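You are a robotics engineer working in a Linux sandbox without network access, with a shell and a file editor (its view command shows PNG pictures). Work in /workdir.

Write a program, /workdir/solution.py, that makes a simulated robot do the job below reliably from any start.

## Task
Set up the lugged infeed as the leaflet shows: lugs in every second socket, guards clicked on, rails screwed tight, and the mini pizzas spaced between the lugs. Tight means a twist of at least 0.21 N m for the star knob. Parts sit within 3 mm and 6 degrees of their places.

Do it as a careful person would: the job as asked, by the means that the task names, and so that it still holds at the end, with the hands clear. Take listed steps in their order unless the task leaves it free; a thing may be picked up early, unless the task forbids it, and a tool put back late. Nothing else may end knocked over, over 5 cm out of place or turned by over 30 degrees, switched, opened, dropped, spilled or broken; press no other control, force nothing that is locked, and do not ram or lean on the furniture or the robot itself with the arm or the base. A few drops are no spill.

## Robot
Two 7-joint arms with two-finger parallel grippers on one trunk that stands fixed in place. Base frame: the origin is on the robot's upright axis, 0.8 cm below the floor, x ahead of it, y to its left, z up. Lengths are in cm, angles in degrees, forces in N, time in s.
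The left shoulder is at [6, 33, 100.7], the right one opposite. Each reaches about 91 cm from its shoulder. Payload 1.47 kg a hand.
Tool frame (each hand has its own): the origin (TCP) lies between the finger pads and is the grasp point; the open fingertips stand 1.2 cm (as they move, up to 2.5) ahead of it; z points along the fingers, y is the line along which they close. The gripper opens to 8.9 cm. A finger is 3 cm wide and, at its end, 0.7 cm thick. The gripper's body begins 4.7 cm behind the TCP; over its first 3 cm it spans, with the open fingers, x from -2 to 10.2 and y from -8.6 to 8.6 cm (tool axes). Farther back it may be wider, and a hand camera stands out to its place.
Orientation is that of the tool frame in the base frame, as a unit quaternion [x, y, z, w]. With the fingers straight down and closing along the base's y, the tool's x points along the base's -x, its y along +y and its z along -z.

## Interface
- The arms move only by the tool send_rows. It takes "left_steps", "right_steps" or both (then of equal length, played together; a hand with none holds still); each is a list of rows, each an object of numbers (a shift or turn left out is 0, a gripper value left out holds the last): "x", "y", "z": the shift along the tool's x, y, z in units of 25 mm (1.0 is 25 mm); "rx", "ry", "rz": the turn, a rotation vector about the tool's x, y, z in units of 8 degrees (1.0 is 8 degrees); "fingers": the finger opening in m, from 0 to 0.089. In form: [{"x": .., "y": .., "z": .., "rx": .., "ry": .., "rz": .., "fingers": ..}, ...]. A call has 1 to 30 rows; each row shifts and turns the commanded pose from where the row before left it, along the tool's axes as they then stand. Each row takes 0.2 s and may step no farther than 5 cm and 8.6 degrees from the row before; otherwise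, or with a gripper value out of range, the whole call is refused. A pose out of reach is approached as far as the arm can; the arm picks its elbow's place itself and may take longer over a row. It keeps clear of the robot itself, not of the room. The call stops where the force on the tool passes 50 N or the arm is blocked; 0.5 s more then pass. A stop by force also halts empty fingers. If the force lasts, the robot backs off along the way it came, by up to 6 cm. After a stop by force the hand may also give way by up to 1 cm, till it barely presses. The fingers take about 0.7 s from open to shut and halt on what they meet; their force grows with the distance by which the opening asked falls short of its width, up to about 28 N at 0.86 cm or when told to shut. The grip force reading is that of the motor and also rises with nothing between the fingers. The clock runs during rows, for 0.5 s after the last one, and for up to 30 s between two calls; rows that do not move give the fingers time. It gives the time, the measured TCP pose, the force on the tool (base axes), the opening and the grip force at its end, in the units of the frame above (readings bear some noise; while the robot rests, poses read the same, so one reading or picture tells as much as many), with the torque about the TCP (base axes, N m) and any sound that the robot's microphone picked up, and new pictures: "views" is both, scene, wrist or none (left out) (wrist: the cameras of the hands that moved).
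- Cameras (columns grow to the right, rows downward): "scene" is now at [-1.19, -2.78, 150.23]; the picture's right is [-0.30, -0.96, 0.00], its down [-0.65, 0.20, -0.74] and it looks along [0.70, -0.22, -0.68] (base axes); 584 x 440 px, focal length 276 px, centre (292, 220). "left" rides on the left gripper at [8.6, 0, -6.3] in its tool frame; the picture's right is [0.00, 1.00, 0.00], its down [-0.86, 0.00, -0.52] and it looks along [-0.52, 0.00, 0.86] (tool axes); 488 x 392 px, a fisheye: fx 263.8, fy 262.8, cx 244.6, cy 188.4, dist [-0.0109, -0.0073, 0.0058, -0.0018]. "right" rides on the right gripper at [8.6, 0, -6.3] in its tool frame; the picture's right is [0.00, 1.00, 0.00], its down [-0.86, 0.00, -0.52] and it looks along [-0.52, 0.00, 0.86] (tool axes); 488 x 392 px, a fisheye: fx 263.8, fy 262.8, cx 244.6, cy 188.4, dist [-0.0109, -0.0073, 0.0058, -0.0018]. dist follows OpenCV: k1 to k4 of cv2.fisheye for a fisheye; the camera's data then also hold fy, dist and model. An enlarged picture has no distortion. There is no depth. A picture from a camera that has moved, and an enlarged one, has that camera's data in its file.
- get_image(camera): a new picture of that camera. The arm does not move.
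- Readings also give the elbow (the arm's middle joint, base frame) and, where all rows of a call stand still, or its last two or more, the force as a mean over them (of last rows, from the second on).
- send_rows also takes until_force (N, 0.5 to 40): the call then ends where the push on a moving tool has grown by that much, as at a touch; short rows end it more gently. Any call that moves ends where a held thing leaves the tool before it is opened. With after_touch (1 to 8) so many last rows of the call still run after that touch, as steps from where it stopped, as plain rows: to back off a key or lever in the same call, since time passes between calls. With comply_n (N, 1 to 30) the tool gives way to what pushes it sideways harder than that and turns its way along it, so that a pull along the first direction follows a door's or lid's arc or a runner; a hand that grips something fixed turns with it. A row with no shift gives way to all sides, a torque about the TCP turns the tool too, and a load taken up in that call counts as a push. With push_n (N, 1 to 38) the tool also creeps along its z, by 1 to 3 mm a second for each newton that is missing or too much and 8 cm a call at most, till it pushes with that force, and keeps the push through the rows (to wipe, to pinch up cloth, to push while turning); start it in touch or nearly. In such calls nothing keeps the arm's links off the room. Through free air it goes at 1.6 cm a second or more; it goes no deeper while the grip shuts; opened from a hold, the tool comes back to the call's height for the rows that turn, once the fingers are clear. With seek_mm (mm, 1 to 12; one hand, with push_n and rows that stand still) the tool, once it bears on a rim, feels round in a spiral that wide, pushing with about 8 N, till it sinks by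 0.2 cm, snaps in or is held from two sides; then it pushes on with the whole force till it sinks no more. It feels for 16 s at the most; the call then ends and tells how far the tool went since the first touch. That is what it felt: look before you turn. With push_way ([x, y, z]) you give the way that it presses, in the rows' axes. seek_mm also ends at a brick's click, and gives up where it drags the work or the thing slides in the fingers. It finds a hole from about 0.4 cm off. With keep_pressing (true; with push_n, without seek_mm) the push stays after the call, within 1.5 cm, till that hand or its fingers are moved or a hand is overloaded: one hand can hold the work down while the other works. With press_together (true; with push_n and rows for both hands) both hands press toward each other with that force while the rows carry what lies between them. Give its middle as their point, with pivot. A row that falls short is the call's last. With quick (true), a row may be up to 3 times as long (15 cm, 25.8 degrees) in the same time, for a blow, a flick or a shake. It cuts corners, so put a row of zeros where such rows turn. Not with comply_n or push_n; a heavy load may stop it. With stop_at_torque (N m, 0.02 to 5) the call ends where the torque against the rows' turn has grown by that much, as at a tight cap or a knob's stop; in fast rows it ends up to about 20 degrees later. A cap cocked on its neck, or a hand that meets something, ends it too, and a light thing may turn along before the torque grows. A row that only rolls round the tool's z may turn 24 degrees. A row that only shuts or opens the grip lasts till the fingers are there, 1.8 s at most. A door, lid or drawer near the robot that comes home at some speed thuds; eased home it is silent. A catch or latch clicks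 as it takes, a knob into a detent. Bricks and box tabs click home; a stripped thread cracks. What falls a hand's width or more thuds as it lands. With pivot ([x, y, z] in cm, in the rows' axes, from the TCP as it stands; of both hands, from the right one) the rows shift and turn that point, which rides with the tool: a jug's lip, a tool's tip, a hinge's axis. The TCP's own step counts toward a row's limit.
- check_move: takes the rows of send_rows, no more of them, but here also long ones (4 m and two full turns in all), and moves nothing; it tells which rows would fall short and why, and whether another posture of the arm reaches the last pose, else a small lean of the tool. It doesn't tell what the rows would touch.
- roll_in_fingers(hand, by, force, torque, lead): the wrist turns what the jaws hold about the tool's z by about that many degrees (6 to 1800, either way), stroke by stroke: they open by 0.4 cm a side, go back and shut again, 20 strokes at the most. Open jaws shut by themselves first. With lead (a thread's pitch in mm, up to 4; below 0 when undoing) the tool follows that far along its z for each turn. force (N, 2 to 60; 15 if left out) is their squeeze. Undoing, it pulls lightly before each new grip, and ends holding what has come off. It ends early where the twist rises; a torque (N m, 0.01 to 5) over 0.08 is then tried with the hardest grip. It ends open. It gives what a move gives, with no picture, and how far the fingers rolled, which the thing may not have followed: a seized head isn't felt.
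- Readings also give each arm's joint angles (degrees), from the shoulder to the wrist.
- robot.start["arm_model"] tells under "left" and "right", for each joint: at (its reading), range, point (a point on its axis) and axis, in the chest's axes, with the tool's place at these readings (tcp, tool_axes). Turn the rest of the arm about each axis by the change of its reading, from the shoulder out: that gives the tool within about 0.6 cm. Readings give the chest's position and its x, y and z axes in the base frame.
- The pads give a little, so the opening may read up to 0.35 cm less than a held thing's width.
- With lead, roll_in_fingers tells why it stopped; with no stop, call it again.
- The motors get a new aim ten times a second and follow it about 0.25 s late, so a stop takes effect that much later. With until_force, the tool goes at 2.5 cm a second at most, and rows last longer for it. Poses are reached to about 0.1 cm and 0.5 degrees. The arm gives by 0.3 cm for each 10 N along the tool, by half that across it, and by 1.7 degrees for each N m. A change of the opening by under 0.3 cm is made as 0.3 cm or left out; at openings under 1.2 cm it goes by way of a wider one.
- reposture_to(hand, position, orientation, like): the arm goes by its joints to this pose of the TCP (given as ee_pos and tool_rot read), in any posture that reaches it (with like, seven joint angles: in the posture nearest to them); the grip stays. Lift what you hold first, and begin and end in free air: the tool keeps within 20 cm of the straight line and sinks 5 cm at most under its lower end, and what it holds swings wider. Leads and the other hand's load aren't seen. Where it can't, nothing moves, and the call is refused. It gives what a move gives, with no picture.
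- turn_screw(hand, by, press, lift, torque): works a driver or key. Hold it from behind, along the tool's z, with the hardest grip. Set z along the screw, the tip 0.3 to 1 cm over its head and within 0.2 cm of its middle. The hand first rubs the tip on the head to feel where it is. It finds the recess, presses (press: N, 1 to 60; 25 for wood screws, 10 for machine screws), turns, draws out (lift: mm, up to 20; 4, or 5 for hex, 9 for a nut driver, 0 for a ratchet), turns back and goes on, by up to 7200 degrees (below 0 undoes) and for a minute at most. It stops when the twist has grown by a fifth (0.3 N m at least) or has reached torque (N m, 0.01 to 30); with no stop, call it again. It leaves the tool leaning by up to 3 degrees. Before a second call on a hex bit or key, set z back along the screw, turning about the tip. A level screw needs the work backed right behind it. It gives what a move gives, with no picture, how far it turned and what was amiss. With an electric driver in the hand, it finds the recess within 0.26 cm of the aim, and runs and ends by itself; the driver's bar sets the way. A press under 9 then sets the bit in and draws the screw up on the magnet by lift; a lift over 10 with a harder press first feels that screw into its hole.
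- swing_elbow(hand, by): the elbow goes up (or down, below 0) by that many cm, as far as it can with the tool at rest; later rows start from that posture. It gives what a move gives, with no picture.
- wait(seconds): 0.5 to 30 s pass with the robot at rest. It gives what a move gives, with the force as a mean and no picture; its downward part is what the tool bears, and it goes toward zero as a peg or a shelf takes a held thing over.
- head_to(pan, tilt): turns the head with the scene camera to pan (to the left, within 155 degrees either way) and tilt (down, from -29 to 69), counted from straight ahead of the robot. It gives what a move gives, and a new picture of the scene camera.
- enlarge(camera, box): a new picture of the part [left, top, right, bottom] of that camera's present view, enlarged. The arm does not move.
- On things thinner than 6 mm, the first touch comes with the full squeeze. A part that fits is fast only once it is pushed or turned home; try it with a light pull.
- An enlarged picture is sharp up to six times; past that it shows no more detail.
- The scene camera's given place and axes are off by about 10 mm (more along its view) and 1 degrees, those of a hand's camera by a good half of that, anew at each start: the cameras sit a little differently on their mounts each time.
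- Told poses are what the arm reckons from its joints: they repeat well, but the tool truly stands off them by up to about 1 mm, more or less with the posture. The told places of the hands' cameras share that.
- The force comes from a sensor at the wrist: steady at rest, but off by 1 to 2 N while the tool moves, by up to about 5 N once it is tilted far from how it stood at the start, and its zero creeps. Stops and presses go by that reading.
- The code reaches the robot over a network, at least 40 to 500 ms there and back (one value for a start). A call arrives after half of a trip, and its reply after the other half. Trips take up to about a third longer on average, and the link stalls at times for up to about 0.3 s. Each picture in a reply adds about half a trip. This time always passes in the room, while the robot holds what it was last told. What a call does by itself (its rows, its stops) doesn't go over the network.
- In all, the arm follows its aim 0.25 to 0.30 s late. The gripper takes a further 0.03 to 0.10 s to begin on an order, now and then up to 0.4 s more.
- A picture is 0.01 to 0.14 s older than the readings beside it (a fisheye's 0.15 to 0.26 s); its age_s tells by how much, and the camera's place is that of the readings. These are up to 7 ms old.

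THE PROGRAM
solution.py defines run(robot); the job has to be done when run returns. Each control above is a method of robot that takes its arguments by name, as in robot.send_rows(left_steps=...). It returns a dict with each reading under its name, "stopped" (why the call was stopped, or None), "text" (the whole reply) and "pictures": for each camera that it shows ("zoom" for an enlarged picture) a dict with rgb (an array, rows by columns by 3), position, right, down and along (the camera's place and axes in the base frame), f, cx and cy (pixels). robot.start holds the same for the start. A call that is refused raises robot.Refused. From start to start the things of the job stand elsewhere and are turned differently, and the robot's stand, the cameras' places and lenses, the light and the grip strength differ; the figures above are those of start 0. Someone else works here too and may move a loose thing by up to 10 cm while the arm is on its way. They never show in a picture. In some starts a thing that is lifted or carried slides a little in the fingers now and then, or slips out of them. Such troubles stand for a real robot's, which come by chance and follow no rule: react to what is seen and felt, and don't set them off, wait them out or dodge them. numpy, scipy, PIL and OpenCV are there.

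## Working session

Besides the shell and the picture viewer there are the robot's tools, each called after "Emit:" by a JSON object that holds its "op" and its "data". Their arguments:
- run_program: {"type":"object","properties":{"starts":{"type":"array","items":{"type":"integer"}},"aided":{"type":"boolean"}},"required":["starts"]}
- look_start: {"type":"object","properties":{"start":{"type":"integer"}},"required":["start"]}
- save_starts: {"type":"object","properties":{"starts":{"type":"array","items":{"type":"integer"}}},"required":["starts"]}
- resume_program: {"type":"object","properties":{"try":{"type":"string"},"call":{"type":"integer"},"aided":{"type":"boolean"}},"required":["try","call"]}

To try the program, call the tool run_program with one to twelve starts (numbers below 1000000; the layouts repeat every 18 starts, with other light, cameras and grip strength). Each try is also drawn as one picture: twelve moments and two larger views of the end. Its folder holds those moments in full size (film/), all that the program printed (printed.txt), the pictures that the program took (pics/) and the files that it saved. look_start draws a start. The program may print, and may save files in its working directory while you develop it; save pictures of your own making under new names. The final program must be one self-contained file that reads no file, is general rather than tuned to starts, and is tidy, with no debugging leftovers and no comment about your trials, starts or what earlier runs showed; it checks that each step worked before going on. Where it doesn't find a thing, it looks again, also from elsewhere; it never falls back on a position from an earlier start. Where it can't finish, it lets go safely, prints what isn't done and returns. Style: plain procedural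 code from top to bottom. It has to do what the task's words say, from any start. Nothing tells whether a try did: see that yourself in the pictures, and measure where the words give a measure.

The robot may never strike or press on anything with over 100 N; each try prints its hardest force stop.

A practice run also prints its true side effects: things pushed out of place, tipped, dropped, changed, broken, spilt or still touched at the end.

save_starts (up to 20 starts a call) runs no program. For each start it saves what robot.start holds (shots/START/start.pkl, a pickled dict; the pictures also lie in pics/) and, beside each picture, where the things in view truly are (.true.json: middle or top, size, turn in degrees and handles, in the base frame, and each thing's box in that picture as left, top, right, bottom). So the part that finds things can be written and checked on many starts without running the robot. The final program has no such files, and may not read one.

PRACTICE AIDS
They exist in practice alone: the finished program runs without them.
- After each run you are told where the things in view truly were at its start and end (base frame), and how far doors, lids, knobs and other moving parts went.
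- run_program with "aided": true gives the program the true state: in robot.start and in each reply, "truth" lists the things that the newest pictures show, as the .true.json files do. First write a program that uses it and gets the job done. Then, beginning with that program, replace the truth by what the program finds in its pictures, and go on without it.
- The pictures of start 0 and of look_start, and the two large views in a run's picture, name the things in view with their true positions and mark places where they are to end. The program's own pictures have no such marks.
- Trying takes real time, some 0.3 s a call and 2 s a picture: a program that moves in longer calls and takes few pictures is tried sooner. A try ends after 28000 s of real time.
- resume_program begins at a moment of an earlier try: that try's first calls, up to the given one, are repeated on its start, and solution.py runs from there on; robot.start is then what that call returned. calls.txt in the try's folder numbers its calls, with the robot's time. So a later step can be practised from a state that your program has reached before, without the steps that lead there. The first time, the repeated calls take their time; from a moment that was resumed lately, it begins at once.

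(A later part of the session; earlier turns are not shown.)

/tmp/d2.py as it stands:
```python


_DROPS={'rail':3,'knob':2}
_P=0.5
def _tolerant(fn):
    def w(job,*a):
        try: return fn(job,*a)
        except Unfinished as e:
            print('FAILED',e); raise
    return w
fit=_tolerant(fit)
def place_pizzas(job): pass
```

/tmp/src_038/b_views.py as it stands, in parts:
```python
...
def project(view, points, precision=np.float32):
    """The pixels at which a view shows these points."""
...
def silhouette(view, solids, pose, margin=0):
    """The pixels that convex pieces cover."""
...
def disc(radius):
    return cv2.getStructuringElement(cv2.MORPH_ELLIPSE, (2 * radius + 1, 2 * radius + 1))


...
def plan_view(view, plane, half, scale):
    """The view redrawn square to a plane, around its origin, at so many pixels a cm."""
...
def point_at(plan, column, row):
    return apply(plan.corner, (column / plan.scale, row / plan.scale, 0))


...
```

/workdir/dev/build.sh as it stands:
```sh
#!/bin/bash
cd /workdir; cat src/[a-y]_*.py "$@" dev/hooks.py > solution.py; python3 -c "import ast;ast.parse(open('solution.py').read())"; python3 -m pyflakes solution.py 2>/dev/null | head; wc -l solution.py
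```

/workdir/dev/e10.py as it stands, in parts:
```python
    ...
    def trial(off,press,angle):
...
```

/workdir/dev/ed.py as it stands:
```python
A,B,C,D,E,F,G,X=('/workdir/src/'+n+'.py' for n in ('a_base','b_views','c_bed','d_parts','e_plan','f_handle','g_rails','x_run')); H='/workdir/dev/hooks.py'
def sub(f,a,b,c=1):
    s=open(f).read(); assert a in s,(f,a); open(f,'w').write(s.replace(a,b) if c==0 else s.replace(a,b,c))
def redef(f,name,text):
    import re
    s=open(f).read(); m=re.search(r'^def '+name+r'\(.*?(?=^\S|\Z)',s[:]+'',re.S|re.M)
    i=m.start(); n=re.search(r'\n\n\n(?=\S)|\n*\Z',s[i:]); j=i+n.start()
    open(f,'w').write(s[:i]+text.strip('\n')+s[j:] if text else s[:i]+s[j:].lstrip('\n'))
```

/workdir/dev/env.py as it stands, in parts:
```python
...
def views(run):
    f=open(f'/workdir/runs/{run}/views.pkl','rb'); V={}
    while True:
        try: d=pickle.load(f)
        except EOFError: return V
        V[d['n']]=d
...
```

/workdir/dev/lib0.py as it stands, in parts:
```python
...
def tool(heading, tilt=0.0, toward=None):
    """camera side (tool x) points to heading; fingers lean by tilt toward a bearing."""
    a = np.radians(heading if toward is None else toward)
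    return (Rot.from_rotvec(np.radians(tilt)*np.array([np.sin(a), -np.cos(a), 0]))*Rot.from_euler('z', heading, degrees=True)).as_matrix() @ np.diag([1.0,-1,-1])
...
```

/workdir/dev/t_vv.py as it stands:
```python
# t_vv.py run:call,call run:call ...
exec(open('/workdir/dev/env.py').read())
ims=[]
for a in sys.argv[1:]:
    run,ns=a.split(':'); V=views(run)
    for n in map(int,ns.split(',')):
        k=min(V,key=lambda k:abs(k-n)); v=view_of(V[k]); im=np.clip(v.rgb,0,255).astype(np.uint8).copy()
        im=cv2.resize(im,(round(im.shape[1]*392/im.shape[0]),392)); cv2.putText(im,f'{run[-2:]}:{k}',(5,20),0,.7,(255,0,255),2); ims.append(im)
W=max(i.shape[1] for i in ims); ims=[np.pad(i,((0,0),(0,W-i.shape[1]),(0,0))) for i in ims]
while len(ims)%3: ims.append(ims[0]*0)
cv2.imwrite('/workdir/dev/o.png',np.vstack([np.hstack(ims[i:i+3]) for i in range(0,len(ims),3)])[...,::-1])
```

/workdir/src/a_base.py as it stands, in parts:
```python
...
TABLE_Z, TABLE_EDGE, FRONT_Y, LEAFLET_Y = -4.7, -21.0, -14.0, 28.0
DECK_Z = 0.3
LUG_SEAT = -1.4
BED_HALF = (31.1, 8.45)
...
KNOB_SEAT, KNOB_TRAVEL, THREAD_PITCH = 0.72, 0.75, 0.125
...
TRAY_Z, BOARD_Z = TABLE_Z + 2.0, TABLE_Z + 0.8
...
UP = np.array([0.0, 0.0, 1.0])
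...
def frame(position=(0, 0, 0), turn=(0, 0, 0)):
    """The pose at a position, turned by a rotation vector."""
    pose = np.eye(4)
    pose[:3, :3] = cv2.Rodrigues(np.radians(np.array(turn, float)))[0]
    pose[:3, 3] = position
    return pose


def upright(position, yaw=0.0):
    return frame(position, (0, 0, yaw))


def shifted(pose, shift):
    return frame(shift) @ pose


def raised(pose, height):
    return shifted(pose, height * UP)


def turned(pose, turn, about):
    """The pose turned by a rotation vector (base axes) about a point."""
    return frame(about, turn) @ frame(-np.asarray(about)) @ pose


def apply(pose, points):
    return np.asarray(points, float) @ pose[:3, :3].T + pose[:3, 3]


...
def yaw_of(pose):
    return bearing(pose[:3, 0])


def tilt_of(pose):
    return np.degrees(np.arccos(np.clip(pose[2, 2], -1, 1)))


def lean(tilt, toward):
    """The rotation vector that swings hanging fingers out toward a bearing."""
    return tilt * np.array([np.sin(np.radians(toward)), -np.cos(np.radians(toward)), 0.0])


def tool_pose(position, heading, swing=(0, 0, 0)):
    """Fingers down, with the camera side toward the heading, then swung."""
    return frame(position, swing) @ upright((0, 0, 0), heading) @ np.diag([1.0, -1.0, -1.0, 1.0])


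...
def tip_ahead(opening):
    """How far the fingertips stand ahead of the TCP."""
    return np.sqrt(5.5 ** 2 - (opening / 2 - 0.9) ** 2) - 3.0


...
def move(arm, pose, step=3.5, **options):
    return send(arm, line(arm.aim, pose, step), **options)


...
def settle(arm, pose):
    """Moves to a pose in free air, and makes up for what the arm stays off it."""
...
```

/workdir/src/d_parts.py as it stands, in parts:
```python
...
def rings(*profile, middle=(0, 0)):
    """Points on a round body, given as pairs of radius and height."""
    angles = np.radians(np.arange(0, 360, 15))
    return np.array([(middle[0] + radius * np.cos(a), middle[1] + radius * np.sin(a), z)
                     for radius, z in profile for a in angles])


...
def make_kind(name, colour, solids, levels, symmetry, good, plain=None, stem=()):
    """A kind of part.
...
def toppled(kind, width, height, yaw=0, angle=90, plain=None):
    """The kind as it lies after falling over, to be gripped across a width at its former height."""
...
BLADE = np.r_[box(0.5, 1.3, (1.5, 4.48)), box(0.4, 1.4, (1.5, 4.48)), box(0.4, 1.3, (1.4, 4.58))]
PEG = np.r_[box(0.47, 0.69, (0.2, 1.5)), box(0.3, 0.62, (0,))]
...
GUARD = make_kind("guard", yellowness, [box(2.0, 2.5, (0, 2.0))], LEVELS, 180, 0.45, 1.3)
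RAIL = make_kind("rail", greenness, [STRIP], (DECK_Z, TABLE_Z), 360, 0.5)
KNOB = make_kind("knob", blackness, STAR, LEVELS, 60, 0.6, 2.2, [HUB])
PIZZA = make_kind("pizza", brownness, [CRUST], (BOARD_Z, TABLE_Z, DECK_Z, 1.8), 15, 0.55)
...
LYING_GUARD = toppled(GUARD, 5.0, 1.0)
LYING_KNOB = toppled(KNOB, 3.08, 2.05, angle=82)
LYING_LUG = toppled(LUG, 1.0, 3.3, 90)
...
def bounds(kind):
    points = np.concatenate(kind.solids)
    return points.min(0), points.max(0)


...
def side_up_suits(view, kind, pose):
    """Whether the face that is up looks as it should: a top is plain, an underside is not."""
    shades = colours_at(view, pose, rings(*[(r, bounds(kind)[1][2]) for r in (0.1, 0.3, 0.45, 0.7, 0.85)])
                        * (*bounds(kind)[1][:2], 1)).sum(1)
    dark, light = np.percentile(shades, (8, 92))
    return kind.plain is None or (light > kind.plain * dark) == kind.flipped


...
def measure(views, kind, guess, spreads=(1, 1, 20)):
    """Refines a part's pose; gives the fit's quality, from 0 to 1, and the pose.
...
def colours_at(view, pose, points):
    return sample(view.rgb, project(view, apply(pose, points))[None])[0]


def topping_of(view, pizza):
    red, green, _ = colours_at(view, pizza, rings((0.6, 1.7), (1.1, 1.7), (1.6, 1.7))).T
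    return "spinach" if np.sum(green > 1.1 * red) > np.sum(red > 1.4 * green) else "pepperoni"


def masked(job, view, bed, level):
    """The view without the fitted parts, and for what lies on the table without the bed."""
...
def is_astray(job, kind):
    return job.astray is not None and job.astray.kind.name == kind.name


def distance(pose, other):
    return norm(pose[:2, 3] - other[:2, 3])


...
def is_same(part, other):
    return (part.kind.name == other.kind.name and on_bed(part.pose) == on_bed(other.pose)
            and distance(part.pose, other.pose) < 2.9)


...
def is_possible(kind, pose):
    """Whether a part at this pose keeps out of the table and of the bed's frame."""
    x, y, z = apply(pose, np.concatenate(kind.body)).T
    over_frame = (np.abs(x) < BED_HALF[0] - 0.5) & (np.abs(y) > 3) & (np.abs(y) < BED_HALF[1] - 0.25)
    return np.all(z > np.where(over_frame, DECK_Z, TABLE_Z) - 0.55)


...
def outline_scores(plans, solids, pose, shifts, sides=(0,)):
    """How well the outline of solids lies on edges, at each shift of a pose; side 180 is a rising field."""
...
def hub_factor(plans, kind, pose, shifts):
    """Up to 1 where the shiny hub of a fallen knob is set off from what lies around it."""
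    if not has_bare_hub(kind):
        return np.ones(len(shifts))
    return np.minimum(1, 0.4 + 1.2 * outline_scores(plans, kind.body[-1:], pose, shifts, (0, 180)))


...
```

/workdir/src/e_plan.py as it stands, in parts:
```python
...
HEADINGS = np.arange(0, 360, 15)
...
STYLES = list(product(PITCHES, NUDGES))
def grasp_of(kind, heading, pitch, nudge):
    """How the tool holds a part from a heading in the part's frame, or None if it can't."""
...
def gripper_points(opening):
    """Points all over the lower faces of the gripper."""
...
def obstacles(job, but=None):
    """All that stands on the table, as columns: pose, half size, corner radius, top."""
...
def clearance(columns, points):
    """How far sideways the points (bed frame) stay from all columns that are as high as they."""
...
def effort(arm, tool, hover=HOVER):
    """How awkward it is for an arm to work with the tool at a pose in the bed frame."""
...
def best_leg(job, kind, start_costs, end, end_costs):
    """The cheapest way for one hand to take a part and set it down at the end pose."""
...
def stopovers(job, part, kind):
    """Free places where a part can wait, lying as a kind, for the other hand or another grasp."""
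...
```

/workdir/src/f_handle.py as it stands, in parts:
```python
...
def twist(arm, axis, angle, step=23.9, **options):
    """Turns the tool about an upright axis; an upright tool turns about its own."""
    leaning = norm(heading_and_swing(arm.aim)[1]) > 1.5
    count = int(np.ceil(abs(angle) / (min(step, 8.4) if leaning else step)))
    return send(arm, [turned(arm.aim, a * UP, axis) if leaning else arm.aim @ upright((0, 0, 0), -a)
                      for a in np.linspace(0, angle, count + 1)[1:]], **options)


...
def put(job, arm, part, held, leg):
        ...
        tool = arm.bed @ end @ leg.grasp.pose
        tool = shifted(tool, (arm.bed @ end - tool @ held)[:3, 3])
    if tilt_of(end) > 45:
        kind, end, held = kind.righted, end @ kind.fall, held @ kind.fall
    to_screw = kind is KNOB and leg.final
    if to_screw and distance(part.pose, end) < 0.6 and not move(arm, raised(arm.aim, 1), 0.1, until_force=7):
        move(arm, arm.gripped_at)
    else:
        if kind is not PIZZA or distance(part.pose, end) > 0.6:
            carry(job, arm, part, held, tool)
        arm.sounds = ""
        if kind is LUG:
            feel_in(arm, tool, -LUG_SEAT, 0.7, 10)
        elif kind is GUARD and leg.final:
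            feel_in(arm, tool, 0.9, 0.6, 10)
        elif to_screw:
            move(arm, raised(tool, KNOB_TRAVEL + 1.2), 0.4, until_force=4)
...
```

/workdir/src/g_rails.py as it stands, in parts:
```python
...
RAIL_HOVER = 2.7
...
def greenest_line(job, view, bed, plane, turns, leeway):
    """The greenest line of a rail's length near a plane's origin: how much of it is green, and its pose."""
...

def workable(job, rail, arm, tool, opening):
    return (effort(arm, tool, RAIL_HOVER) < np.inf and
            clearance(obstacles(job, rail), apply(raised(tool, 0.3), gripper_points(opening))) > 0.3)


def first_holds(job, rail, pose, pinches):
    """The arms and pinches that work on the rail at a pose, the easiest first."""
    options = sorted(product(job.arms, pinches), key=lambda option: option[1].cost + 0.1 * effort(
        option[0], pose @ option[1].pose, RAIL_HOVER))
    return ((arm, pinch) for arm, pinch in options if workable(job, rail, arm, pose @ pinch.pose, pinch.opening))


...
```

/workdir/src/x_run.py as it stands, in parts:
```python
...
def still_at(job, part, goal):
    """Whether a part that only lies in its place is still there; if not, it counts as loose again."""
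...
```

```bash
cd /workdir && rm -rf /tmp/src_040 && cp -r src /tmp/src_040 && cat > /tmp/tidy.txt <<'EOF'
@b85
    corners = [int(value) for value in (*middle - half, *middle + half)]
    reply = arm.robot.enlarge(camera=arm.name, box=corners)
@b123-124
    """How far along each normal the plan's field falls most steeply; NaN where it hardly does."""
    count = round(reach * plan.scale) + 1
    steps = np.arange(-count, count + 1, dtype=np.float32)
@b135
    """Finds the changes for which the solids at place(changes) lie on the plans' edges.
@b148
            edges = pixels + gaps[:, None] * plan.scale * normals
            traces.append((plan, points, normals / plan.scale, edges))
@b152-153
            misses = [((edges - project(plan, apply(moved, points), float)) * normals).sum(1)
                      for plan, points, normals, edges in traces]
            misses = np.concatenate(misses) / (0.6 * reach)
@d43
    slopes = np.dstack([cv2.Sobel(field, -1, *order, scale=plan.scale / 8)
                        for order in ((1, 0), (0, 1))])
@d68-70
    return SimpleNamespace(name=name, colour=colour, solids=solids, body=[*solids, *stem],
                           levels=levels, symmetry=symmetry, good=good, plain=plain,
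                           round=symmetry < 180, righted=None, flipped=False)
@d96
LUG_LEVELS = (TRAY_Z + LUG_SEAT, LUG_SEAT, DECK_Z, TABLE_Z)
LUG = make_kind("lug", blueness, [BLADE], LUG_LEVELS, 180, 0.25, stem=[PEG])
@d105-108
FALLEN = [toppled(LUG, 2.8, 3.3), LYING_LUG, LYING_GUARD, toppled(GUARD, 4.0, 1.0, 90),
          toppled(LYING_GUARD, 5.0, 2.0, plain=GUARD.plain), LYING_KNOB,
          toppled(LYING_KNOB, 3.08, LYING_KNOB.middle, angle=98, plain=KNOB.plain),
          toppled(LYING_LUG, 1.0, LYING_LUG.middle)]
@d111
            (-24, 17), (24, 17), (-34, 19), (34, 19), (-52, -6), (54, -6),
            (-20, 0), (0, 0), (20, 0)]
@d125-126
    face = rings(*[(radius, 1) for radius in (0.1, 0.3, 0.45, 0.7, 0.85)]) * bounds(kind)[1]
    shades = colours_at(view, pose, face).sum(1)
@d138
    The spreads tell how far x, y and the turn may be off; three more free the height and the tilt.
@d143-144
    scale = 12 if kind is RAIL else 24
    plans = [plan_view(view, upright(middle, yaw_of(guess)), half, scale) for view in views]
    plans = [plan for plan in plans
             if plan.hidden[silhouette(plan, kind.solids, guess)].mean() < 0.45]
@d157-158
    shown = np.concatenate([plan.coloured[silhouette(plan, kind.solids, pose) & ~plan.hidden]
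                            for plan in plans])
    coloured = shown.sum() / max(len(shown), 100)
    return share * min(1, (1.5 if kind.flipped else 1.25) * coloured), pose
@d219-228
        turns = {"lug": (0, square), "guard": (0, 90),
                 "knob": (0, 20, 40), "pizza": (square,)}[kind.name]
        if kind.righted and not kind.flipped:
            turns = range(0, 360, 60 if kind.name == "knob" else 90)
        guesses = [blob @ upright((0, 0, 0), turn) @ frame(-middle) for turn in turns]
        fits = [measure([view], kind, guess) for guess in guesses]
        quality, pose = max(fits, key=lambda fit: fit[0])
        doubtful = is_astray(job, kind)
        if quality > (0.15 if doubtful and kind.name != "knob" else kind.good - 0.1 * doubtful):
            yield SimpleNamespace(kind=kind, pose=inv(bed) @ pose, quality=quality,
                                  topping=topping_of(view, pose) if kind is PIZZA else None,
                                  doubtful=doubtful, fitted=False, placed=False, stuck=False)
@d275
    eye = inv(bed) @ view.pose
    older = [part for part in job.parts if not part.fitted and distance(part.pose, eye) > 5]
@d305
    x, y = np.abs(x), np.abs(y)
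    over_frame = (x < BED_HALF[0] - 0.5) & (y > 3) & (y < BED_HALF[1] - 0.25)
@d310
    """A plan that tells how clearly a kind's field falls near each pixel, in twelve directions."""
@d313
    falling = np.maximum(falling, 0) ** 3 * ~plan.hidden[..., None]
    plan.edges = cv2.dilate(np.float32(falling), disc(1))
@d319
    """How well an outline lies on edges at each shift of a pose; side 180 is a rising field."""
@d323
        pixels = project(plan, apply(pose, points)).round().astype(int)
        pixels = np.clip(pixels - 45, 0, len(plan.edges) - 91)
@d342
    leans = [(0, 0, 0)] + [lean(tilt, way + 2 * tilt)
                           for tilt in (15, 30, 45) for way in range(0, 360, 60)]
@d346
        scores = outline_scores(plans, kind.solids, guess, shifts)
        scores *= hub_factor(plans, kind, guess, shifts)
@d355
        quality *= is_possible(kind, inv(bed) @ pose)
        quality *= 1 if side_up_suits(views[0], kind, pose) else 0.6
@d382
    known = any(is_same(found, other) for other in job.parts if not other.doubtful)
    if quality > least and not known:
@e28-29
    pose = tool_pose((ahead, 0, tips + abs(slant)), 0, lean(pitch, 0))
    pose = upright((0, 0, 0), heading) @ shifted(pose, nudge) @ frame((0, 0, -tip_ahead(width)))
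    return SimpleNamespace(pose=pose, width=width, opening=width + room)
@e102
        if grasp is None:
            continue
        efforts = np.array([effort(arm, pose @ grasp.pose) for arm in job.arms])
@e123-125
    return SimpleNamespace(cost=totals.min(), arm=job.arms[a], final=False,
                           grasp=grasp_of(kind, HEADINGS[h], *STYLES[p]),
                           end=end @ upright((0, 0, 0), 15 * shifts[s]),
                           index=(a, (h + shifts[s]) % len(HEADINGS), p))
@e149
    ends = [place @ upright((0, 0, 0), yaw) @ inv(kind.fall)
            for place in stopovers(job, part, kind.righted)
@e184
        onward = best_leg(job, part.kind, middle, goal, end)
        leg.cost += 25 + onward.cost - 2 * min(middle.min(), 30)
@e191
    """An arm and a grasp, out of many random ones, with which both pads get hold of a part."""
@e200
        firm = len(between) > 0.06 * len(points) and np.ptp(grazed) < np.ptp(between) + 0.6
        if firm and askew < 35:
@e218
            to_edge = (core + shift)[:, 1].min() - TABLE_EDGE
            room = min(clearance(columns, core + shift), to_edge - 2, 3.5)
@f65
    columns = obstacles(job, part)
    if part.kind is LUG:
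        columns.append((np.eye(4), np.add(BED_HALF, (4, 0)), 0, 1.5))
@f94
        place = turned(tool, 0.4 * trial[2] * UP, tool[:3, 3])
        place = shifted(place, arm.bed[:3, :2] @ trial[:2] * 0.13)
@f173
            screwed = THREAD_PITCH * strokes * leg.stroke / 360
            settle(arm, raised(tool, max(0, KNOB_TRAVEL - screwed)))
@f182-184
        else:
            step = 23.9 if (strokes + 1) * leg.stroke < 1700 else 8
            if not twist(arm, axis, done - leg.stroke, step, stop_at_torque=0.12):
                careful = 15
@f197
    there = distance(part.pose, end) < 0.6
    if to_screw and there and not move(arm, raised(arm.aim, 1), 0.1, until_force=7):
@f261
            away = distance(arm.aim, arm.gripped_at) > 1
            if away and move(arm, raised(arm.aim, 2.5), 0.3, until_force=10):
@g12
    """The greenest line of a rail's length near a plane's origin: its share of green, and pose."""
@g25
        pose = upright(point_at(plan, middle[0] + 88, middle[1]), yaw_of(plan.corner))
        lines.append((share, inv(bed) @ pose))
@g30
    """Finds a rail roughly, looking at a slant so that some green shows however it lies."""
@g39-40
            plane = frame((x, y, level + 0.4))
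            share, pose = greenest_line(job, masked(job, view, arm.bed, level), arm.bed,
                                        plane, range(-90, 90), (leeway, leeway))
@g50-51
        circles = [rings((radius, height), middle=(x, y)) for radius in (0.25, 0.85)]
        hole, steel = (np.median(colours_at(view, rail, circle).sum(1)) for circle in circles)
@g59
    """A rail's pose and how it lies, told by its tabs; flat on the deck, they hardly show."""
@g65
    poses = strip, strip @ upright((0, 0.4, 0), 180)
    return max(product(poses, ("upright", "upturned")), key=likelihood)
@g78
    """Measures a rail from high over its middle. False if its strip doesn't show from there."""
@g96
    """Sees where a rail is and how it lies: upright, upturned, standing on its strip, or None."""
@g109-110
    return SimpleNamespace(pose=pose @ frame((0, 0, (0.1 - lowest) / pose[2, 2])),
                           middle=middle, roll=roll, width=1.4, opening=opening,
                           cost=abs(roll) + 0.2 * abs(pitch) + 5 * abs(x))
@g121-122
    points = apply(raised(tool, 0.3), gripper_points(opening))
    return effort(arm, tool, RAIL_HOVER) < np.inf and clearance(obstacles(job), points) > 0.3
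@g129
    return ((arm, pinch) for arm, pinch in options
            if workable(job, rail, arm, pose @ pinch.pose, pinch.opening))
@g164
    for cost, place in sorted(zip(map(strain, places), places), key=lambda pair: pair[0]):
@g170
    """The ways to tip a rail toward the robot: from upside down onto its strip, or on over."""
@g176
        end = shifted(rail.pose, (0, -0.8, 0))
        yield SimpleNamespace(arm=arm, pinch=pinch, way=tip_rail, end=end)
@g180
    """The ways to carry a rail to the deck: beside its goal, or to the turning place."""
@g226
    edge = apply(arm.bed, leg.end[:3, 3])
    angles = np.linspace(0, min(72, tilt_of(arm.aim) - 95), 16)
@g231
    """Lifts the rail just over the lugs, turns it round if need be, and lays it on the deck."""
@x52
    """Whether a part that only lies in its place is still there; if not, it is loose again."""
@x64
    """Sets a pizza between each two lugs, the toppings in turn, and then looks them all over."""
@x68
        gaps = [k for k, pizza in enumerate(pizzas)
                if not (pizza and still_at(job, pizza, goals[k]))]
EOF
cat > /tmp/e.py <<'EOF'
import re,glob
exec(open('dev/ed.py').read())
blocks=re.findall(r'^@([a-z])(\d+)(?:-(\d+))?\n(.*?)(?=^@[a-z]\d|\Z)',open('/tmp/tidy.txt').read(),re.S|re.M)
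for f,a,b,t in sorted(blocks,key=lambda b:-int(b[1])):
    p=glob.glob(f'src/{f}_*.py')[0]; L=open(p).read().splitlines(True); L[int(a)-1:int(b or a)]=[t]; open(p,'w').write(''.join(L))
sub(F,"if kind is not PIZZA or distance(part.pose, end) > 0.6:","if not (kind is PIZZA and there):")
sub(G,"workable(job, rail, ","workable(job, ",0)
sub(G,"first_holds(job, rail, ","first_holds(job, ",0)
EOF
python3 /tmp/e.py; cat src/[a-y]_*.py | awk 'length>100{print NR": "$0}'; dev/build.sh /tmp/d2.py; diff -r /tmp/src_040 src | grep '^<' | awk 'length<=102' | head -50
```

```text
2180 solution.py
<                                      for plan, points, normals, edges in traces]) / (0.6 * reach)
<                            symmetry=symmetry, good=good, plain=plain, round=symmetry < 180,
<                            righted=None, flipped=False)
< FALLEN = [toppled(LUG, 2.8, 3.3), LYING_LUG,
<           LYING_KNOB, toppled(LYING_KNOB, 3.08, LYING_KNOB.middle, angle=98, plain=KNOB.plain),
<                         * (*bounds(kind)[1][:2], 1)).sum(1)
<         quality, pose = max((measure([view], kind, blob @ upright((0, 0, 0), turn) @ frame(-middle))
<                              for turn in turns), key=lambda fit: fit[0])
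<                                   fitted=False, placed=False, stuck=False)
<                            end=end @ upright((0, 0, 0), 15 * shifts[s]), final=False,
<                        stop_at_torque=0.12):
<             careful = 15
<         if kind is not PIZZA or distance(part.pose, end) > 0.6:
<                        for radius in (0.25, 0.85))
< def workable(job, rail, arm, tool, opening):
<     return (effort(arm, tool, RAIL_HOVER) < np.inf and
< def first_holds(job, rail, pose, pinches):
<     for arm, pinch in first_holds(job, rail, rail.pose, pinches):
<             if workable(job, rail, arm, tool, pinch.width + 1.2):
<         roll = next((pinch.cost for _, pinch in first_holds(job, rail, pose, lifts)), np.inf)
<     for arm, pinch in first_holds(job, rail, rail.pose, pinches):
```

```bash
cd /workdir && sed -i "/^def place_pizzas/d; s/'knob':2/'knob':1/" /tmp/d2.py && dev/build.sh /tmp/d2.py
```

```text
2179 solution.py
```

Emit:
{"op": "run_program", "data": {"starts": [73,82,87,88,90,91], "aided": true}}

```text
start 73: the program ran to its end; ended at 3774 s after 1968 calls; force stops 0; side effects: none; picture: runs/041_start73/film.png
truly, at the start (base frame, cm): pusher lug middle [58.9, 36.3, 77.6], turned -91.0 degrees; pusher lug middle [58.8, 31.3, 77.6], turned -91.0 degrees; pusher lug middle [63.4, 36.3, 77.6], turned -91.0 degrees; pusher lug middle [63.3, 31.3, 77.6], turned -91.0 degrees; pusher lug middle [67.9, 36.2, 77.6], turned -91.0 degrees; pusher lug middle [67.8, 31.2, 77.6], turned -91.0 degrees; guide rail middle [82.2, 22.4, 75.4], turned -99.0 degrees; guide rail middle [83.6, -33.1, 75.4], turned -89.0 degrees; pepperoni mini pizza middle [57.1, -46.5, 76.3], turned -90.0 degrees; spinach mini pizza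 middle [73.1, -54.6, 76.3], turned -40.0 degrees; pepperoni mini pizza middle [57.1, -54.5, 76.3], turned 10.0 degrees; spinach mini pizza middle [65.1, -46.6, 76.3], turned 60.0 degrees; pepperoni mini pizza middle [73.1, -46.6, 76.3], turned 110.0 degrees; sprocket guard middle [54.8, 14.0, 75.7], turned -85.0 degrees; sprocket guard middle [51.8, -26.8, 75.7], turned -88.0 degrees; star knob middle [55.3, 24.2, 76.0], turned 88.0 degrees
truly, at the end (base frame, cm): pusher lug middle [67.1, 9.2, 80.3], turned -90.0 degrees; pusher lug middle [66.9, -10.8, 80.3], turned -91.0 degrees; pusher lug middle [67.0, -0.8, 80.3], turned -91.0 degrees; pusher lug middle [66.8, -20.8, 80.3], turned -91.0 degrees; pusher lug middle [67.2, 19.2, 80.3], turned -90.0 degrees; pusher lug middle [66.7, -30.8, 80.3], turned -91.0 degrees; guide rail middle [72.6, -5.9, 80.4], turned 89.0 degrees; guide rail middle [61.4, -5.7, 80.4], turned -90.0 degrees; pepperoni mini pizza middle [67.0, -5.8, 80.5], turned -76.0 degrees; spinach mini pizza middle [67.0, -15.8, 80.5], turned -25.0 degrees; pepperoni mini pizza middle [66.9, -25.8, 80.5], turned 25.0 degrees; spinach mini pizza middle [67.2, 4.2, 80.5], turned 78.0 degrees; pepperoni mini pizza middle [67.2, 14.3, 80.5], turned -176.0 degrees; sprocket guard middle [67.3, 23.1, 80.7], turned 89.0 degrees; sprocket guard middle [66.7, -34.7, 80.7], turned 89.0 degrees; star knob middle [60.6, 9.3, 81.5], turned 108.0 degrees
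221 Trying again, since the part is not in the fingers.
566 Trying again, since the part is not in the fingers.
587 Trying again, since the part is not in the fingers.
611 Trying again, since the part is not in the fingers.
660 Trying again, since the part is not in the fingers.
765 Trying again, since the fingers met something.
1215 Trying again, since the part is not in the fingers.
1283 Trying again, since the arm did not get there.
1328 Trying again, since the part is not in the fingers.
1629 Trying again, since the part is not in the fingers.
1963 The infeed is set up.

start 82: the program ran to its end; ended at 2888 s after 1729 calls; force stops 0; side effects: none; picture: runs/041_start82/film.png
truly, at the start (base frame, cm): pusher lug middle [60.9, 43.8, 77.0], turned -92.0 degrees; pusher lug middle [60.7, 38.8, 77.0], turned -92.0 degrees; pusher lug middle [65.4, 43.6, 77.0], turned -92.0 degrees; pusher lug middle [65.2, 38.6, 77.0], turned -92.0 degrees; pusher lug middle [69.9, 43.5, 77.0], turned -92.0 degrees; pusher lug middle [69.7, 38.5, 77.0], turned -92.0 degrees; guide rail middle [87.1, 26.4, 74.8], turned -93.0 degrees; guide rail middle [85.7, -26.0, 74.8], turned -96.0 degrees; pepperoni mini pizza middle [54.6, -37.2, 75.7], turned -101.0 degrees; spinach mini pizza middle [73.2, -46.9, 75.7], turned -40.0 degrees; pepperoni mini pizza middle [55.3, -47.4, 75.7], turned 166.0 degrees; spinach mini pizza middle [65.2, -38.9, 75.7], turned 60.0 degrees; pepperoni mini pizza middle [73.2, -38.9, 75.7], turned 110.0 degrees; sprocket guard middle [54.1, 19.4, 75.1], turned -111.0 degrees; sprocket guard middle [51.9, -15.5, 75.1], turned -86.0 degrees; star knob middle [56.3, -8.7, 75.4], turned -67.0 degrees
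truly, at the end (base frame, cm): pusher lug middle [68.8, 26.5, 79.7], turned -92.0 degrees; pusher lug middle [67.7, -3.5, 79.7], turned -92.0 degrees; pusher lug middle [68.4, 16.5, 79.7], turned -92.0 degrees; pusher lug middle [67.4, -13.5, 79.7], turned 88.0 degrees; pusher lug middle [68.0, 6.5, 79.7], turned -92.0 degrees; pusher lug middle [67.0, -23.5, 79.7], turned -92.0 degrees; guide rail middle [73.4, 1.4, 79.8], turned 88.0 degrees; guide rail middle [62.3, 1.8, 79.8], turned -92.0 degrees; pepperoni mini pizza middle [68.7, 21.5, 79.9], turned -29.0 degrees; spinach mini pizza middle [67.6, -8.5, 79.9], turned -25.0 degrees; pepperoni mini pizza middle [67.3, -18.5, 79.9], turned -179.0 degrees; spinach mini pizza middle [68.3, 11.5, 79.9], turned 130.0 degrees; pepperoni mini pizza middle [67.9, 1.5, 79.9], turned 110.0 degrees; sprocket guard middle [68.9, 30.4, 80.1], turned 88.0 degrees; sprocket guard middle [66.9, -27.4, 80.1], turned -92.0 degrees; star knob middle [61.9, 16.7, 80.9], turned -45.0 degrees
165 Trying again, since the part is not in the fingers.
193 Trying again, since the lug is not where it was.
429 Trying again, since the part is not in the fingers.
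469 Trying again, since the part is not in the fingers.
514 Trying again, since the part is not in the fingers.
739 Trying again, since the part is not in the fingers.
806 Trying again, since the part is not in the fingers.
1724 The infeed is set up.

start 87: the program crashed; ended at 2237 s after 1200 calls; force stops 0; side effects: none; picture: runs/041_start87/film.png
truly, at the start (base frame, cm): pusher lug middle [59.6, 28.8, 77.7], turned -94.0 degrees; pusher lug middle [59.3, 23.8, 77.7], turned -94.0 degrees; pusher lug middle [64.1, 28.4, 77.7], turned -94.0 degrees; pusher lug middle [63.8, 23.4, 77.7], turned -94.0 degrees; pusher lug middle [68.6, 28.1, 77.7], turned -94.0 degrees; pusher lug middle [68.2, 23.1, 77.7], turned -94.0 degrees; guide rail middle [82.6, 10.8, 75.6], turned -86.0 degrees; guide rail middle [82.5, -38.1, 75.6], turned -94.0 degrees; pepperoni mini pizza middle [49.3, -54.8, 76.5], turned -95.0 degrees; spinach mini pizza middle [64.6, -64.1, 76.5], turned -45.0 degrees; pepperoni mini pizza middle [48.6, -62.7, 76.5], turned 5.0 degrees; spinach mini pizza middle [57.3, -55.4, 76.5], turned 55.0 degrees; pepperoni mini pizza middle [65.2, -56.1, 76.5], turned 105.0 degrees; sprocket guard middle [51.7, 3.0, 75.8], turned -65.0 degrees; sprocket guard middle [49.9, -31.1, 75.8], turned -100.0 degrees; star knob middle [49.2, -3.6, 76.2], turned -76.0 degrees
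truly, at the end (base frame, cm): pusher lug middle [66.8, 11.2, 80.4], turned -94.0 degrees; pusher lug middle [64.7, -18.8, 80.4], turned -94.0 degrees; pusher lug middle [66.2, 1.2, 80.4], turned -94.0 degrees; pusher lug middle [64.0, -28.7, 80.4], turned -94.0 degrees; pusher lug middle [65.4, -8.8, 80.4], turned -94.0 degrees; pusher lug middle [63.2, -38.7, 80.4], turned -94.0 degrees; guide rail middle [59.4, -13.4, 80.6], turned -94.0 degrees; guide rail middle [70.7, -14.2, 80.6], turned 86.0 degrees; pepperoni mini pizza middle [49.3, -54.8, 76.5], turned -95.0 degrees; spinach mini pizza middle [64.6, -64.1, 76.5], turned -45.0 degrees; pepperoni mini pizza middle [48.6, -62.7, 76.5], turned 5.0 degrees; spinach mini pizza middle [57.3, -55.4, 76.5], turned 55.0 degrees; pepperoni mini pizza middle [65.2, -56.1, 76.5], turned 105.0 degrees; sprocket guard middle [67.2, 15.1, 80.8], turned -94.0 degrees; sprocket guard middle [62.9, -42.6, 80.8], turned 86.0 degrees; star knob middle [57.5, -21.3, 81.2], turned -34.0 degrees
gers.
1020 Trying again, since the part is not in the fingers.
1065 Trying again, since the part is not in the fingers.
1117 Trying again, since the part is not in the fingers.
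Traceback (most recent call last):
  File "solution.py", line 2170, in run
    try: _run(_R(robot))
         ~~~~^^^^^^^^^^^
  File "solution.py", line 2036, in run
    steps[name](job)
    ~~~~~~~~~~~^^^^^
  File "solution.py", line 1997, in fit_knobs
    fit(job, KNOB, upright((x, y, KNOB_SEAT)))
    ~~~^^^^^^^^^^^^^^^^^^^^^^^^^^^^^^^^^^^^^^^
  File "solution.py", line 2090, in w
    try: r=fn(*a,**k)
           ~~^^^^^^^^
  File "solution.py", line 2052, in w
    try: return fn(job,*a)
                ~~^^^^^^^^
  File "solution.py", line 1657, in fit
    inspect(job, leg.arm, part)
    ~~~~~~~^^^^^^^^^^^^^^^^^^^^
  File "solution.py", line 2090, in w
    try: r=fn(*a,**k)
           ~~^^^^^^^^
  File "solution.py", line 1340, in inspect
    quality, pose = measure([view], part.kind, arm.bed @ part.pose)
                    ~~~~~~~^^^^^^^^^^^^^^^^^^^^^^^^^^^^^^^^^^^^^^^^
  File "solution.py", line 2141, in measure
    r=_ms(*a,**k); _S.q=r[0]; return r
  File "solution.py", line 811, in measure
    share, pose = fit_outline(plans, kind.solids, place, spreads, 0.3 if kind is PIZZA else 0.15)
                  ~~~~~~~~~~~^^^^^^^^^^^^^^^^^^^^^^^^^^^^^^^^^^^^^^^^^^^^^^^^^^^^^^^^^^^^^^^^^^^^
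  File "solution.py", line 486, in fit_outline
    points, normals = outline(plan, solids, pose)
                      ~~~~~~~^^^^^^^^^^^^^^^^^^^^
  File "solution.py", line 460, in outline
    free = sample(silhouette(plan, solids, pose) | plan.hidden, beyond[None], 1)[0] < 0.5
           ~~~~~~^^^^^^^^^^^^^^^^^^^^^^^^^^^^^^^^^^^^^^^^^^^^^^^^^^^^^^^^^^^^^^^
  File "solution.py", line 374, in sample
    return cv2.remap(image.astype(np.float32), pixels[..., 0], pixels[..., 1], cv2.INTER_LINEAR,
           ~~~~~~~~~^^^^^^^^^^^^^^^^^^^^^^^^^^^^^^^^^^^^^^^^^^^^^^^^^^^^^^^^^^^^^^^^^^^^^^^^^^^^
cv2.error: OpenCV(4.12.0) /io/opencv/modules/imgproc/src/imgwarp.cpp:1713: error: (-215:Assertion failed) dst.cols < SHRT_MAX && dst.rows < SHRT_MAX && src.cols < SHRT_MAX && src.rows < SHRT_MAX in function 'remap'

start 88: the program ran to its end; ended at 2380 s after 1534 calls; force stops 0; side effects: none; picture: runs/041_start88/film.png
truly, at the start (base frame, cm): pusher lug middle [58.0, 42.4, 77.3], turned -89.0 degrees; pusher lug middle [58.1, 37.4, 77.3], turned -89.0 degrees; pusher lug middle [62.5, 42.5, 77.3], turned -89.0 degrees; pusher lug middle [62.6, 37.5, 77.3], turned -89.0 degrees; pusher lug middle [66.9, 42.6, 77.3], turned -89.0 degrees; pusher lug middle [67.1, 37.6, 77.3], turned -89.0 degrees; guide rail middle [82.4, 27.9, 75.2], turned -94.0 degrees; guide rail middle [83.6, -22.4, 75.2], turned -91.0 degrees; pepperoni mini pizza middle [57.9, -38.0, 76.0], turned -99.0 degrees; spinach mini pizza middle [72.6, -48.3, 76.0], turned -49.0 degrees; pepperoni mini pizza middle [56.7, -45.9, 76.0], turned 1.0 degrees; spinach mini pizza middle [65.8, -39.2, 76.0], turned 51.0 degrees; pepperoni mini pizza middle [73.7, -40.3, 76.0], turned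 101.0 degrees; sprocket guard middle [54.4, 21.6, 75.4], turned -109.0 degrees; sprocket guard middle [54.4, -17.3, 75.4], turned 92.0 degrees; star knob middle [51.1, 42.2, 75.7], turned 78.0 degrees
truly, at the end (base frame, cm): pusher lug middle [66.8, 25.6, 80.0], turned -89.0 degrees; pusher lug middle [67.5, -4.4, 80.0], turned -89.0 degrees; pusher lug middle [67.0, 15.6, 80.0], turned -89.0 degrees; pusher lug middle [67.7, -14.4, 80.0], turned -89.0 degrees; pusher lug middle [67.3, 5.6, 80.0], turned -89.0 degrees; pusher lug middle [67.9, -24.5, 80.0], turned -89.0 degrees; guide rail middle [73.0, 0.6, 80.1], turned 91.0 degrees; guide rail middle [61.8, 0.5, 80.1], turned -89.0 degrees; pepperoni mini pizza middle [67.0, 20.6, 80.2], turned -39.0 degrees; spinach mini pizza middle [67.6, -9.5, 80.2], turned -33.0 degrees; pepperoni mini pizza middle [67.4, 0.6, 80.2], turned 16.0 degrees; spinach mini pizza middle [67.1, 10.5, 80.2], turned 52.0 degrees; pepperoni mini pizza middle [67.8, -19.5, 80.2], turned 141.0 degrees; sprocket guard middle [66.7, 29.4, 80.4], turned -89.0 degrees; sprocket guard middle [68.0, -28.3, 80.4], turned 91.0 degrees; star knob middle [60.5, 15.4, 81.2], turned -119.0 degrees
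312 Trying again, since the guard is not where it was.
369 Trying again, since the part is not in the fingers.
392 Trying again, since the part is not in the fingers.
414 Trying again, since the part is not in the fingers.
458 Trying again, since the part is not in the fingers.
1108 Trying again, since the part is not in the fingers.
1473 Trying again, since the part is not in the fingers.
1529 The infeed is set up.

start 90: the program ran to its end; ended at 751 s after 477 calls; force stops 0; side effects: none; picture: runs/041_start90/film.png
truly, at the start (base frame, cm): pusher lug middle [61.8, 25.0, 76.9], turned -96.0 degrees; pusher lug middle [61.2, 20.0, 76.9], turned -96.0 degrees; pusher lug middle [66.2, 24.5, 76.9], turned -96.0 degrees; pusher lug middle [65.7, 19.5, 76.9], turned -96.0 degrees; pusher lug middle [70.7, 24.0, 76.9], turned -96.0 degrees; pusher lug middle [70.2, 19.0, 76.9], turned -96.0 degrees; guide rail middle [84.9, 6.4, 74.7], turned -88.0 degrees; guide rail middle [80.2, -40.2, 74.7], turned -96.0 degrees; pepperoni mini pizza middle [52.5, -55.2, 75.6], turned -105.0 degrees; spinach mini pizza middle [65.8, -67.2, 75.6], turned -55.0 degrees; pepperoni mini pizza middle [50.3, -62.9, 75.6], turned -5.0 degrees; spinach mini pizza middle [60.2, -57.3, 75.6], turned 45.0 degrees; pepperoni mini pizza middle [67.9, -59.4, 75.6], turned 95.0 degrees; sprocket guard middle [53.6, 5.3, 75.0], turned -97.0 degrees; sprocket guard middle [50.5, -31.0, 75.0], turned -33.0 degrees; star knob middle [54.0, -18.4, 75.3], turned -90.0 degrees
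truly, at the end (base frame, cm): pusher lug middle [68.4, 7.2, 79.6], turned -97.0 degrees; pusher lug middle [65.1, -22.7, 79.6], turned -96.0 degrees; pusher lug middle [67.3, -2.8, 79.6], turned -97.0 degrees; pusher lug middle [64.1, -32.6, 79.6], turned -96.0 degrees; pusher lug middle [66.2, -12.7, 79.6], turned -96.0 degrees; pusher lug middle [63.0, -42.6, 79.6], turned -96.0 degrees; guide rail middle [72.0, 1.5, 81.8], turned -97.0 degrees; guide rail middle [71.2, -18.2, 79.7], turned 84.0 degrees; pepperoni mini pizza middle [52.5, -55.2, 75.6], turned -105.0 degrees; spinach mini pizza middle [65.8, -67.2, 75.6], turned -55.0 degrees; pepperoni mini pizza middle [50.3, -62.9, 75.6], turned -5.0 degrees; spinach mini pizza middle [60.2, -57.3, 75.6], turned 45.0 degrees; pepperoni mini pizza middle [67.9, -59.4, 75.6], turned 95.0 degrees; sprocket guard middle [68.8, 11.0, 80.0], turned -96.0 degrees; sprocket guard middle [62.6, -46.4, 80.0], turned -96.0 degrees; star knob middle [54.0, -18.4, 75.3], turned -90.0 degrees
420 Trying again, since the part is not in the fingers.
455 Trying again, since the fingers met something.
472 Stopped, since no hand can get at a rail. Not done: rails, star knobs, pizzas.

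start 91: the program ran to its end; ended at 3107 s after 1649 calls; force stops 0; side effects: none; picture: runs/041_start91/film.png
truly, at the start (base frame, cm): pusher lug middle [58.9, 36.3, 77.3], turned -91.0 degrees; pusher lug middle [58.8, 31.3, 77.3], turned -91.0 degrees; pusher lug middle [63.4, 36.3, 77.3], turned -91.0 degrees; pusher lug middle [63.3, 31.3, 77.3], turned -91.0 degrees; pusher lug middle [67.9, 36.2, 77.3], turned -91.0 degrees; pusher lug middle [67.8, 31.2, 77.3], turned -91.0 degrees; guide rail middle [82.2, 22.4, 75.1], turned -99.0 degrees; guide rail middle [83.6, -33.1, 75.1], turned -89.0 degrees; pepperoni mini pizza middle [57.1, -46.5, 76.0], turned -90.0 degrees; spinach mini pizza middle [73.1, -54.6, 76.0], turned -40.0 degrees; pepperoni mini pizza middle [57.1, -54.5, 76.0], turned 10.0 degrees; spinach mini pizza middle [65.1, -46.6, 76.0], turned 60.0 degrees; pepperoni mini pizza middle [73.1, -46.6, 76.0], turned 110.0 degrees; sprocket guard middle [54.8, 14.0, 75.4], turned -85.0 degrees; sprocket guard middle [51.8, -26.8, 75.4], turned -88.0 degrees; star knob middle [55.3, 24.2, 75.7], turned 88.0 degrees
truly, at the end (base frame, cm): pusher lug middle [67.2, 19.2, 80.0], turned -91.0 degrees; pusher lug middle [66.9, -10.8, 80.0], turned -92.0 degrees; pusher lug middle [67.1, 9.2, 80.0], turned -91.0 degrees; pusher lug middle [66.8, -20.8, 80.0], turned -91.0 degrees; pusher lug middle [67.0, -0.8, 80.0], turned -91.0 degrees; pusher lug middle [66.7, -30.8, 80.0], turned 89.0 degrees; guide rail middle [61.4, -5.8, 80.1], turned -91.0 degrees; guide rail middle [72.6, -5.8, 80.1], turned 90.0 degrees; pepperoni mini pizza middle [67.0, -5.7, 80.2], turned -76.0 degrees; spinach mini pizza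 middle [66.8, -15.7, 80.2], turned -25.0 degrees; pepperoni mini pizza middle [66.8, -25.9, 80.2], turned 25.0 degrees; spinach mini pizza middle [67.2, 4.1, 80.2], turned 76.0 degrees; pepperoni mini pizza middle [67.2, 14.3, 80.2], turned -173.0 degrees; sprocket guard middle [67.3, 23.1, 80.4], turned 89.0 degrees; sprocket guard middle [66.7, -34.7, 80.4], turned 89.0 degrees; star knob middle [60.6, 9.3, 81.2], turned 120.0 degrees
148 Trying again, since the part is not in the fingers.
421 Trying again, since the part is not in the fingers.
463 Trying again, since the part is not in the fingers.
553 Trying again, since the part is not in the fingers.
966 Trying again, since the part is not in the fingers.
1498 Trying again, since the part is not in the fingers.
1644 The infeed is set up.
```

```bash
cd /workdir && F="greenest\| q \|let_go\|survey\|look_down\|note_parts\|examine"; dev/L 041_start87 1160 1200 190 | grep -v "$F" | tail -22; echo; dev/L 041_start90 415 475 190 | grep -v "$F"; grep -c blocked runs/041*/log.txt; grep -c "locate_rail standing" runs/041*/log.txt; python3 dev/t_vv.py 041_start90:435,472 041_start87:1200
```

```text
1172 2188 inspect . left knob#6(-8.07,-13.93,-4.70 y178.8 t0.0) -> None 
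1172 2188 now knob#6(-7.92,-13.91,-4.70 y-178.8 t0.0)
1172 2188 true [ -8.01 -13.92 -3.3 ] 29.2 180
1175 2194 close_on left 3.08 0 -> None at(-9.40,-14.10,-1.23 y-178.9 t142.3) F[-0.41 0.07 1.5 ] T[-0.01 0.13 0.03] w3.07 g28.2 J[ 4 35 30 115 46 25 73]
1175 2194 pick -> (0.94,0.00,3.65 y-0.0 t142.3) 
1175 2194 > put . left knob#6(-7.92,-13.91,-4.70 y-178.8 t0.0) (0.94,0.00,3.65 y-0.0 t142.3) leg[left c134 grasp(1.52,0.00,3.46 y0.0 t142.0) end(-21.00,-13.36,-2.92 y-90.0 t98.0) False ] 
1178 2201 carried (-20.96,-14.08,-0.94 y89.8 t0.0)
1182 2208 lower left (49.58,8.47,77.57 y-4.1 t119.7) 3 0.40 -> -0.10 at(-21.00,-16.97,-2.03 y90.4 t119.7) F[ 0.11 -0.09 1.6 ] T[-0.12 0.03 0.04] w3.07 g27.8 J[ 47 45 3 140 44 -65 2]
1185 2210 inspect . left knob#5(-21.00,-14.00,-4.70 y90.3 t0.0) -> None 
1185 2210 now knob#5(-21.03,-13.64,-4.70 y89.6 t0.0)
1185 2210 true [-21.01 -14.37 -3. ] 0.2 90
1185 2210 route . knob#5(-21.03,-13.64,-4.70 y89.6 t0.0) (-15.00,6.55,0.72 y0.0 t0.0) 7 -> leg[left c58 grasp(1.52,-0.00,3.72 y180.0 t158.0) end(8.00,-4.88,2.12 y90.0 t82.0) False ] 
1185 2210 > pick . left knob#5(-21.03,-13.64,-4.70 y89.6 t0.0) grasp(1.52,-0.00,3.72 y180.0 t158.0) 
1189 2217 inspect . left knob#5(-21.03,-13.64,-4.70 y89.6 t0.0) -> None 
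1189 2217 now knob#5(-21.02,-13.61,-4.70 y89.4 t0.0)
1189 2217 true [-21.01 -14.37 -3. ] 0.2 90
1191 2222 close_on left 3.08 0 -> None at(-20.99,-12.10,-0.98 y-90.9 t157.9) F[-0.3 -0.02 1.4 ] T[ 0.08 -0.02 0.07] w3.07 g27.9 J[ 21 44 5 83 4 74 -162]
1191 2222 pick -> (-0.01,0.00,4.01 y180.0 t157.9) 
1191 2222 > put . left knob#5(-21.02,-13.61,-4.70 y89.4 t0.0) (-0.01,0.00,4.01 y180.0 t157.9) leg[left c58 grasp(1.52,-0.00,3.72 y180.0 t158.0) end(8.00,-4.88,2.12 y90.0 t82.0) False ] 
1194 2230 carried (7.94,-6.57,2.10 y89.9 t0.3)
1197 2234 lower left (56.09,-21.07,83.63 y175.7 t120.1) 3 0.40 -> 0.20 at(7.97,-8.34,4.33 y-90.5 t119.9) F[-0.01 0.1 1.7 ] T[-0.14 0.02 0.03] w3.07 g27.7 J[ 84 55 -41 87 -58 22 -67]
1200 2237 Traceback (most recent call last):

 415 664 lower left (84.19,19.26,77.09 y-96.5 t160.0) 3 0.60 -> -0.18 at(-38.73,14.34,-1.76 y0.2 t160.3) F[0.11 0.82 0.1 ] T[-0.13 0.03 0.01] w2.57 g0.1 J[ 10 72 0 42 -2 46 -85]
 417 666 close_on left 1.40 -> None at(-38.73,14.34,-1.77 y0.2 t160.3) F[-0.11 1.8 1.7 ] T[-0.18 -0.03 -0.04] w1.44 g27.4 J[ 10 72 0 42 -2 46 -85]
 417 666 > carry_rail left rleg[left x0.0 c20 r20 end(-10.00,-4.42,0.30 y0.0 t0.0)] 
 419 673 STOP stopped in row 17: FORCED the held thing left the tool
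 420 674 PRINT Trying again, since the part is not in the fingers.
 440 701 locate_rail standing
 440 701 now rail(-17.92,7.06,0.30 y-0.0 t0.0)
 440 701 true [-19.77 4.04 3.04] -0.8 51
 449 714 locate_rail standing
 449 714 now rail(-19.18,7.54,0.30 y1.0 t0.0)
 449 714 true [-19.77 4.04 3.04] -0.8 51
 449 714 > pinch_rail left rail(-19.18,7.54,0.30 y1.0 t0.0) grasp(-4.80,-0.46,3.00 y180.0 t168.0) 
 455 724 lower left (75.21,5.46,81.97 y84.4 t168.0) 3 0.60 -> 1.69 at(-24.02,6.99,4.99 y-178.9 t168.1) F[-0.02 0.2 0.4 ] T[-0.15 0.02 0. ] w4.25 g0.4 J[ 24 58 -3 55 -1 57 108]
 455 724 PRINT Trying again, since the fingers met something.
 472 745 locate_rail standing
 472 745 now rail(-18.43,7.04,0.30 y-0.0 t0.0)
 472 745 true [-19.79 4.24 3.04] -0.8 55
 472 745 PRINT Stopped, since no hand can get at a rail. Not done: rails, star knobs, pizzas.
runs/041_start73/log.txt:0
runs/041_start82/log.txt:0
runs/041_start87/log.txt:0
runs/041_start88/log.txt:0
runs/041_start90/log.txt:0
runs/041_start91/log.txt:0
runs/041_start73/log.txt:1
runs/041_start82/log.txt:3
runs/041_start87/log.txt:0
runs/041_start88/log.txt:2
runs/041_start90/log.txt:3
runs/041_start91/log.txt:7
```

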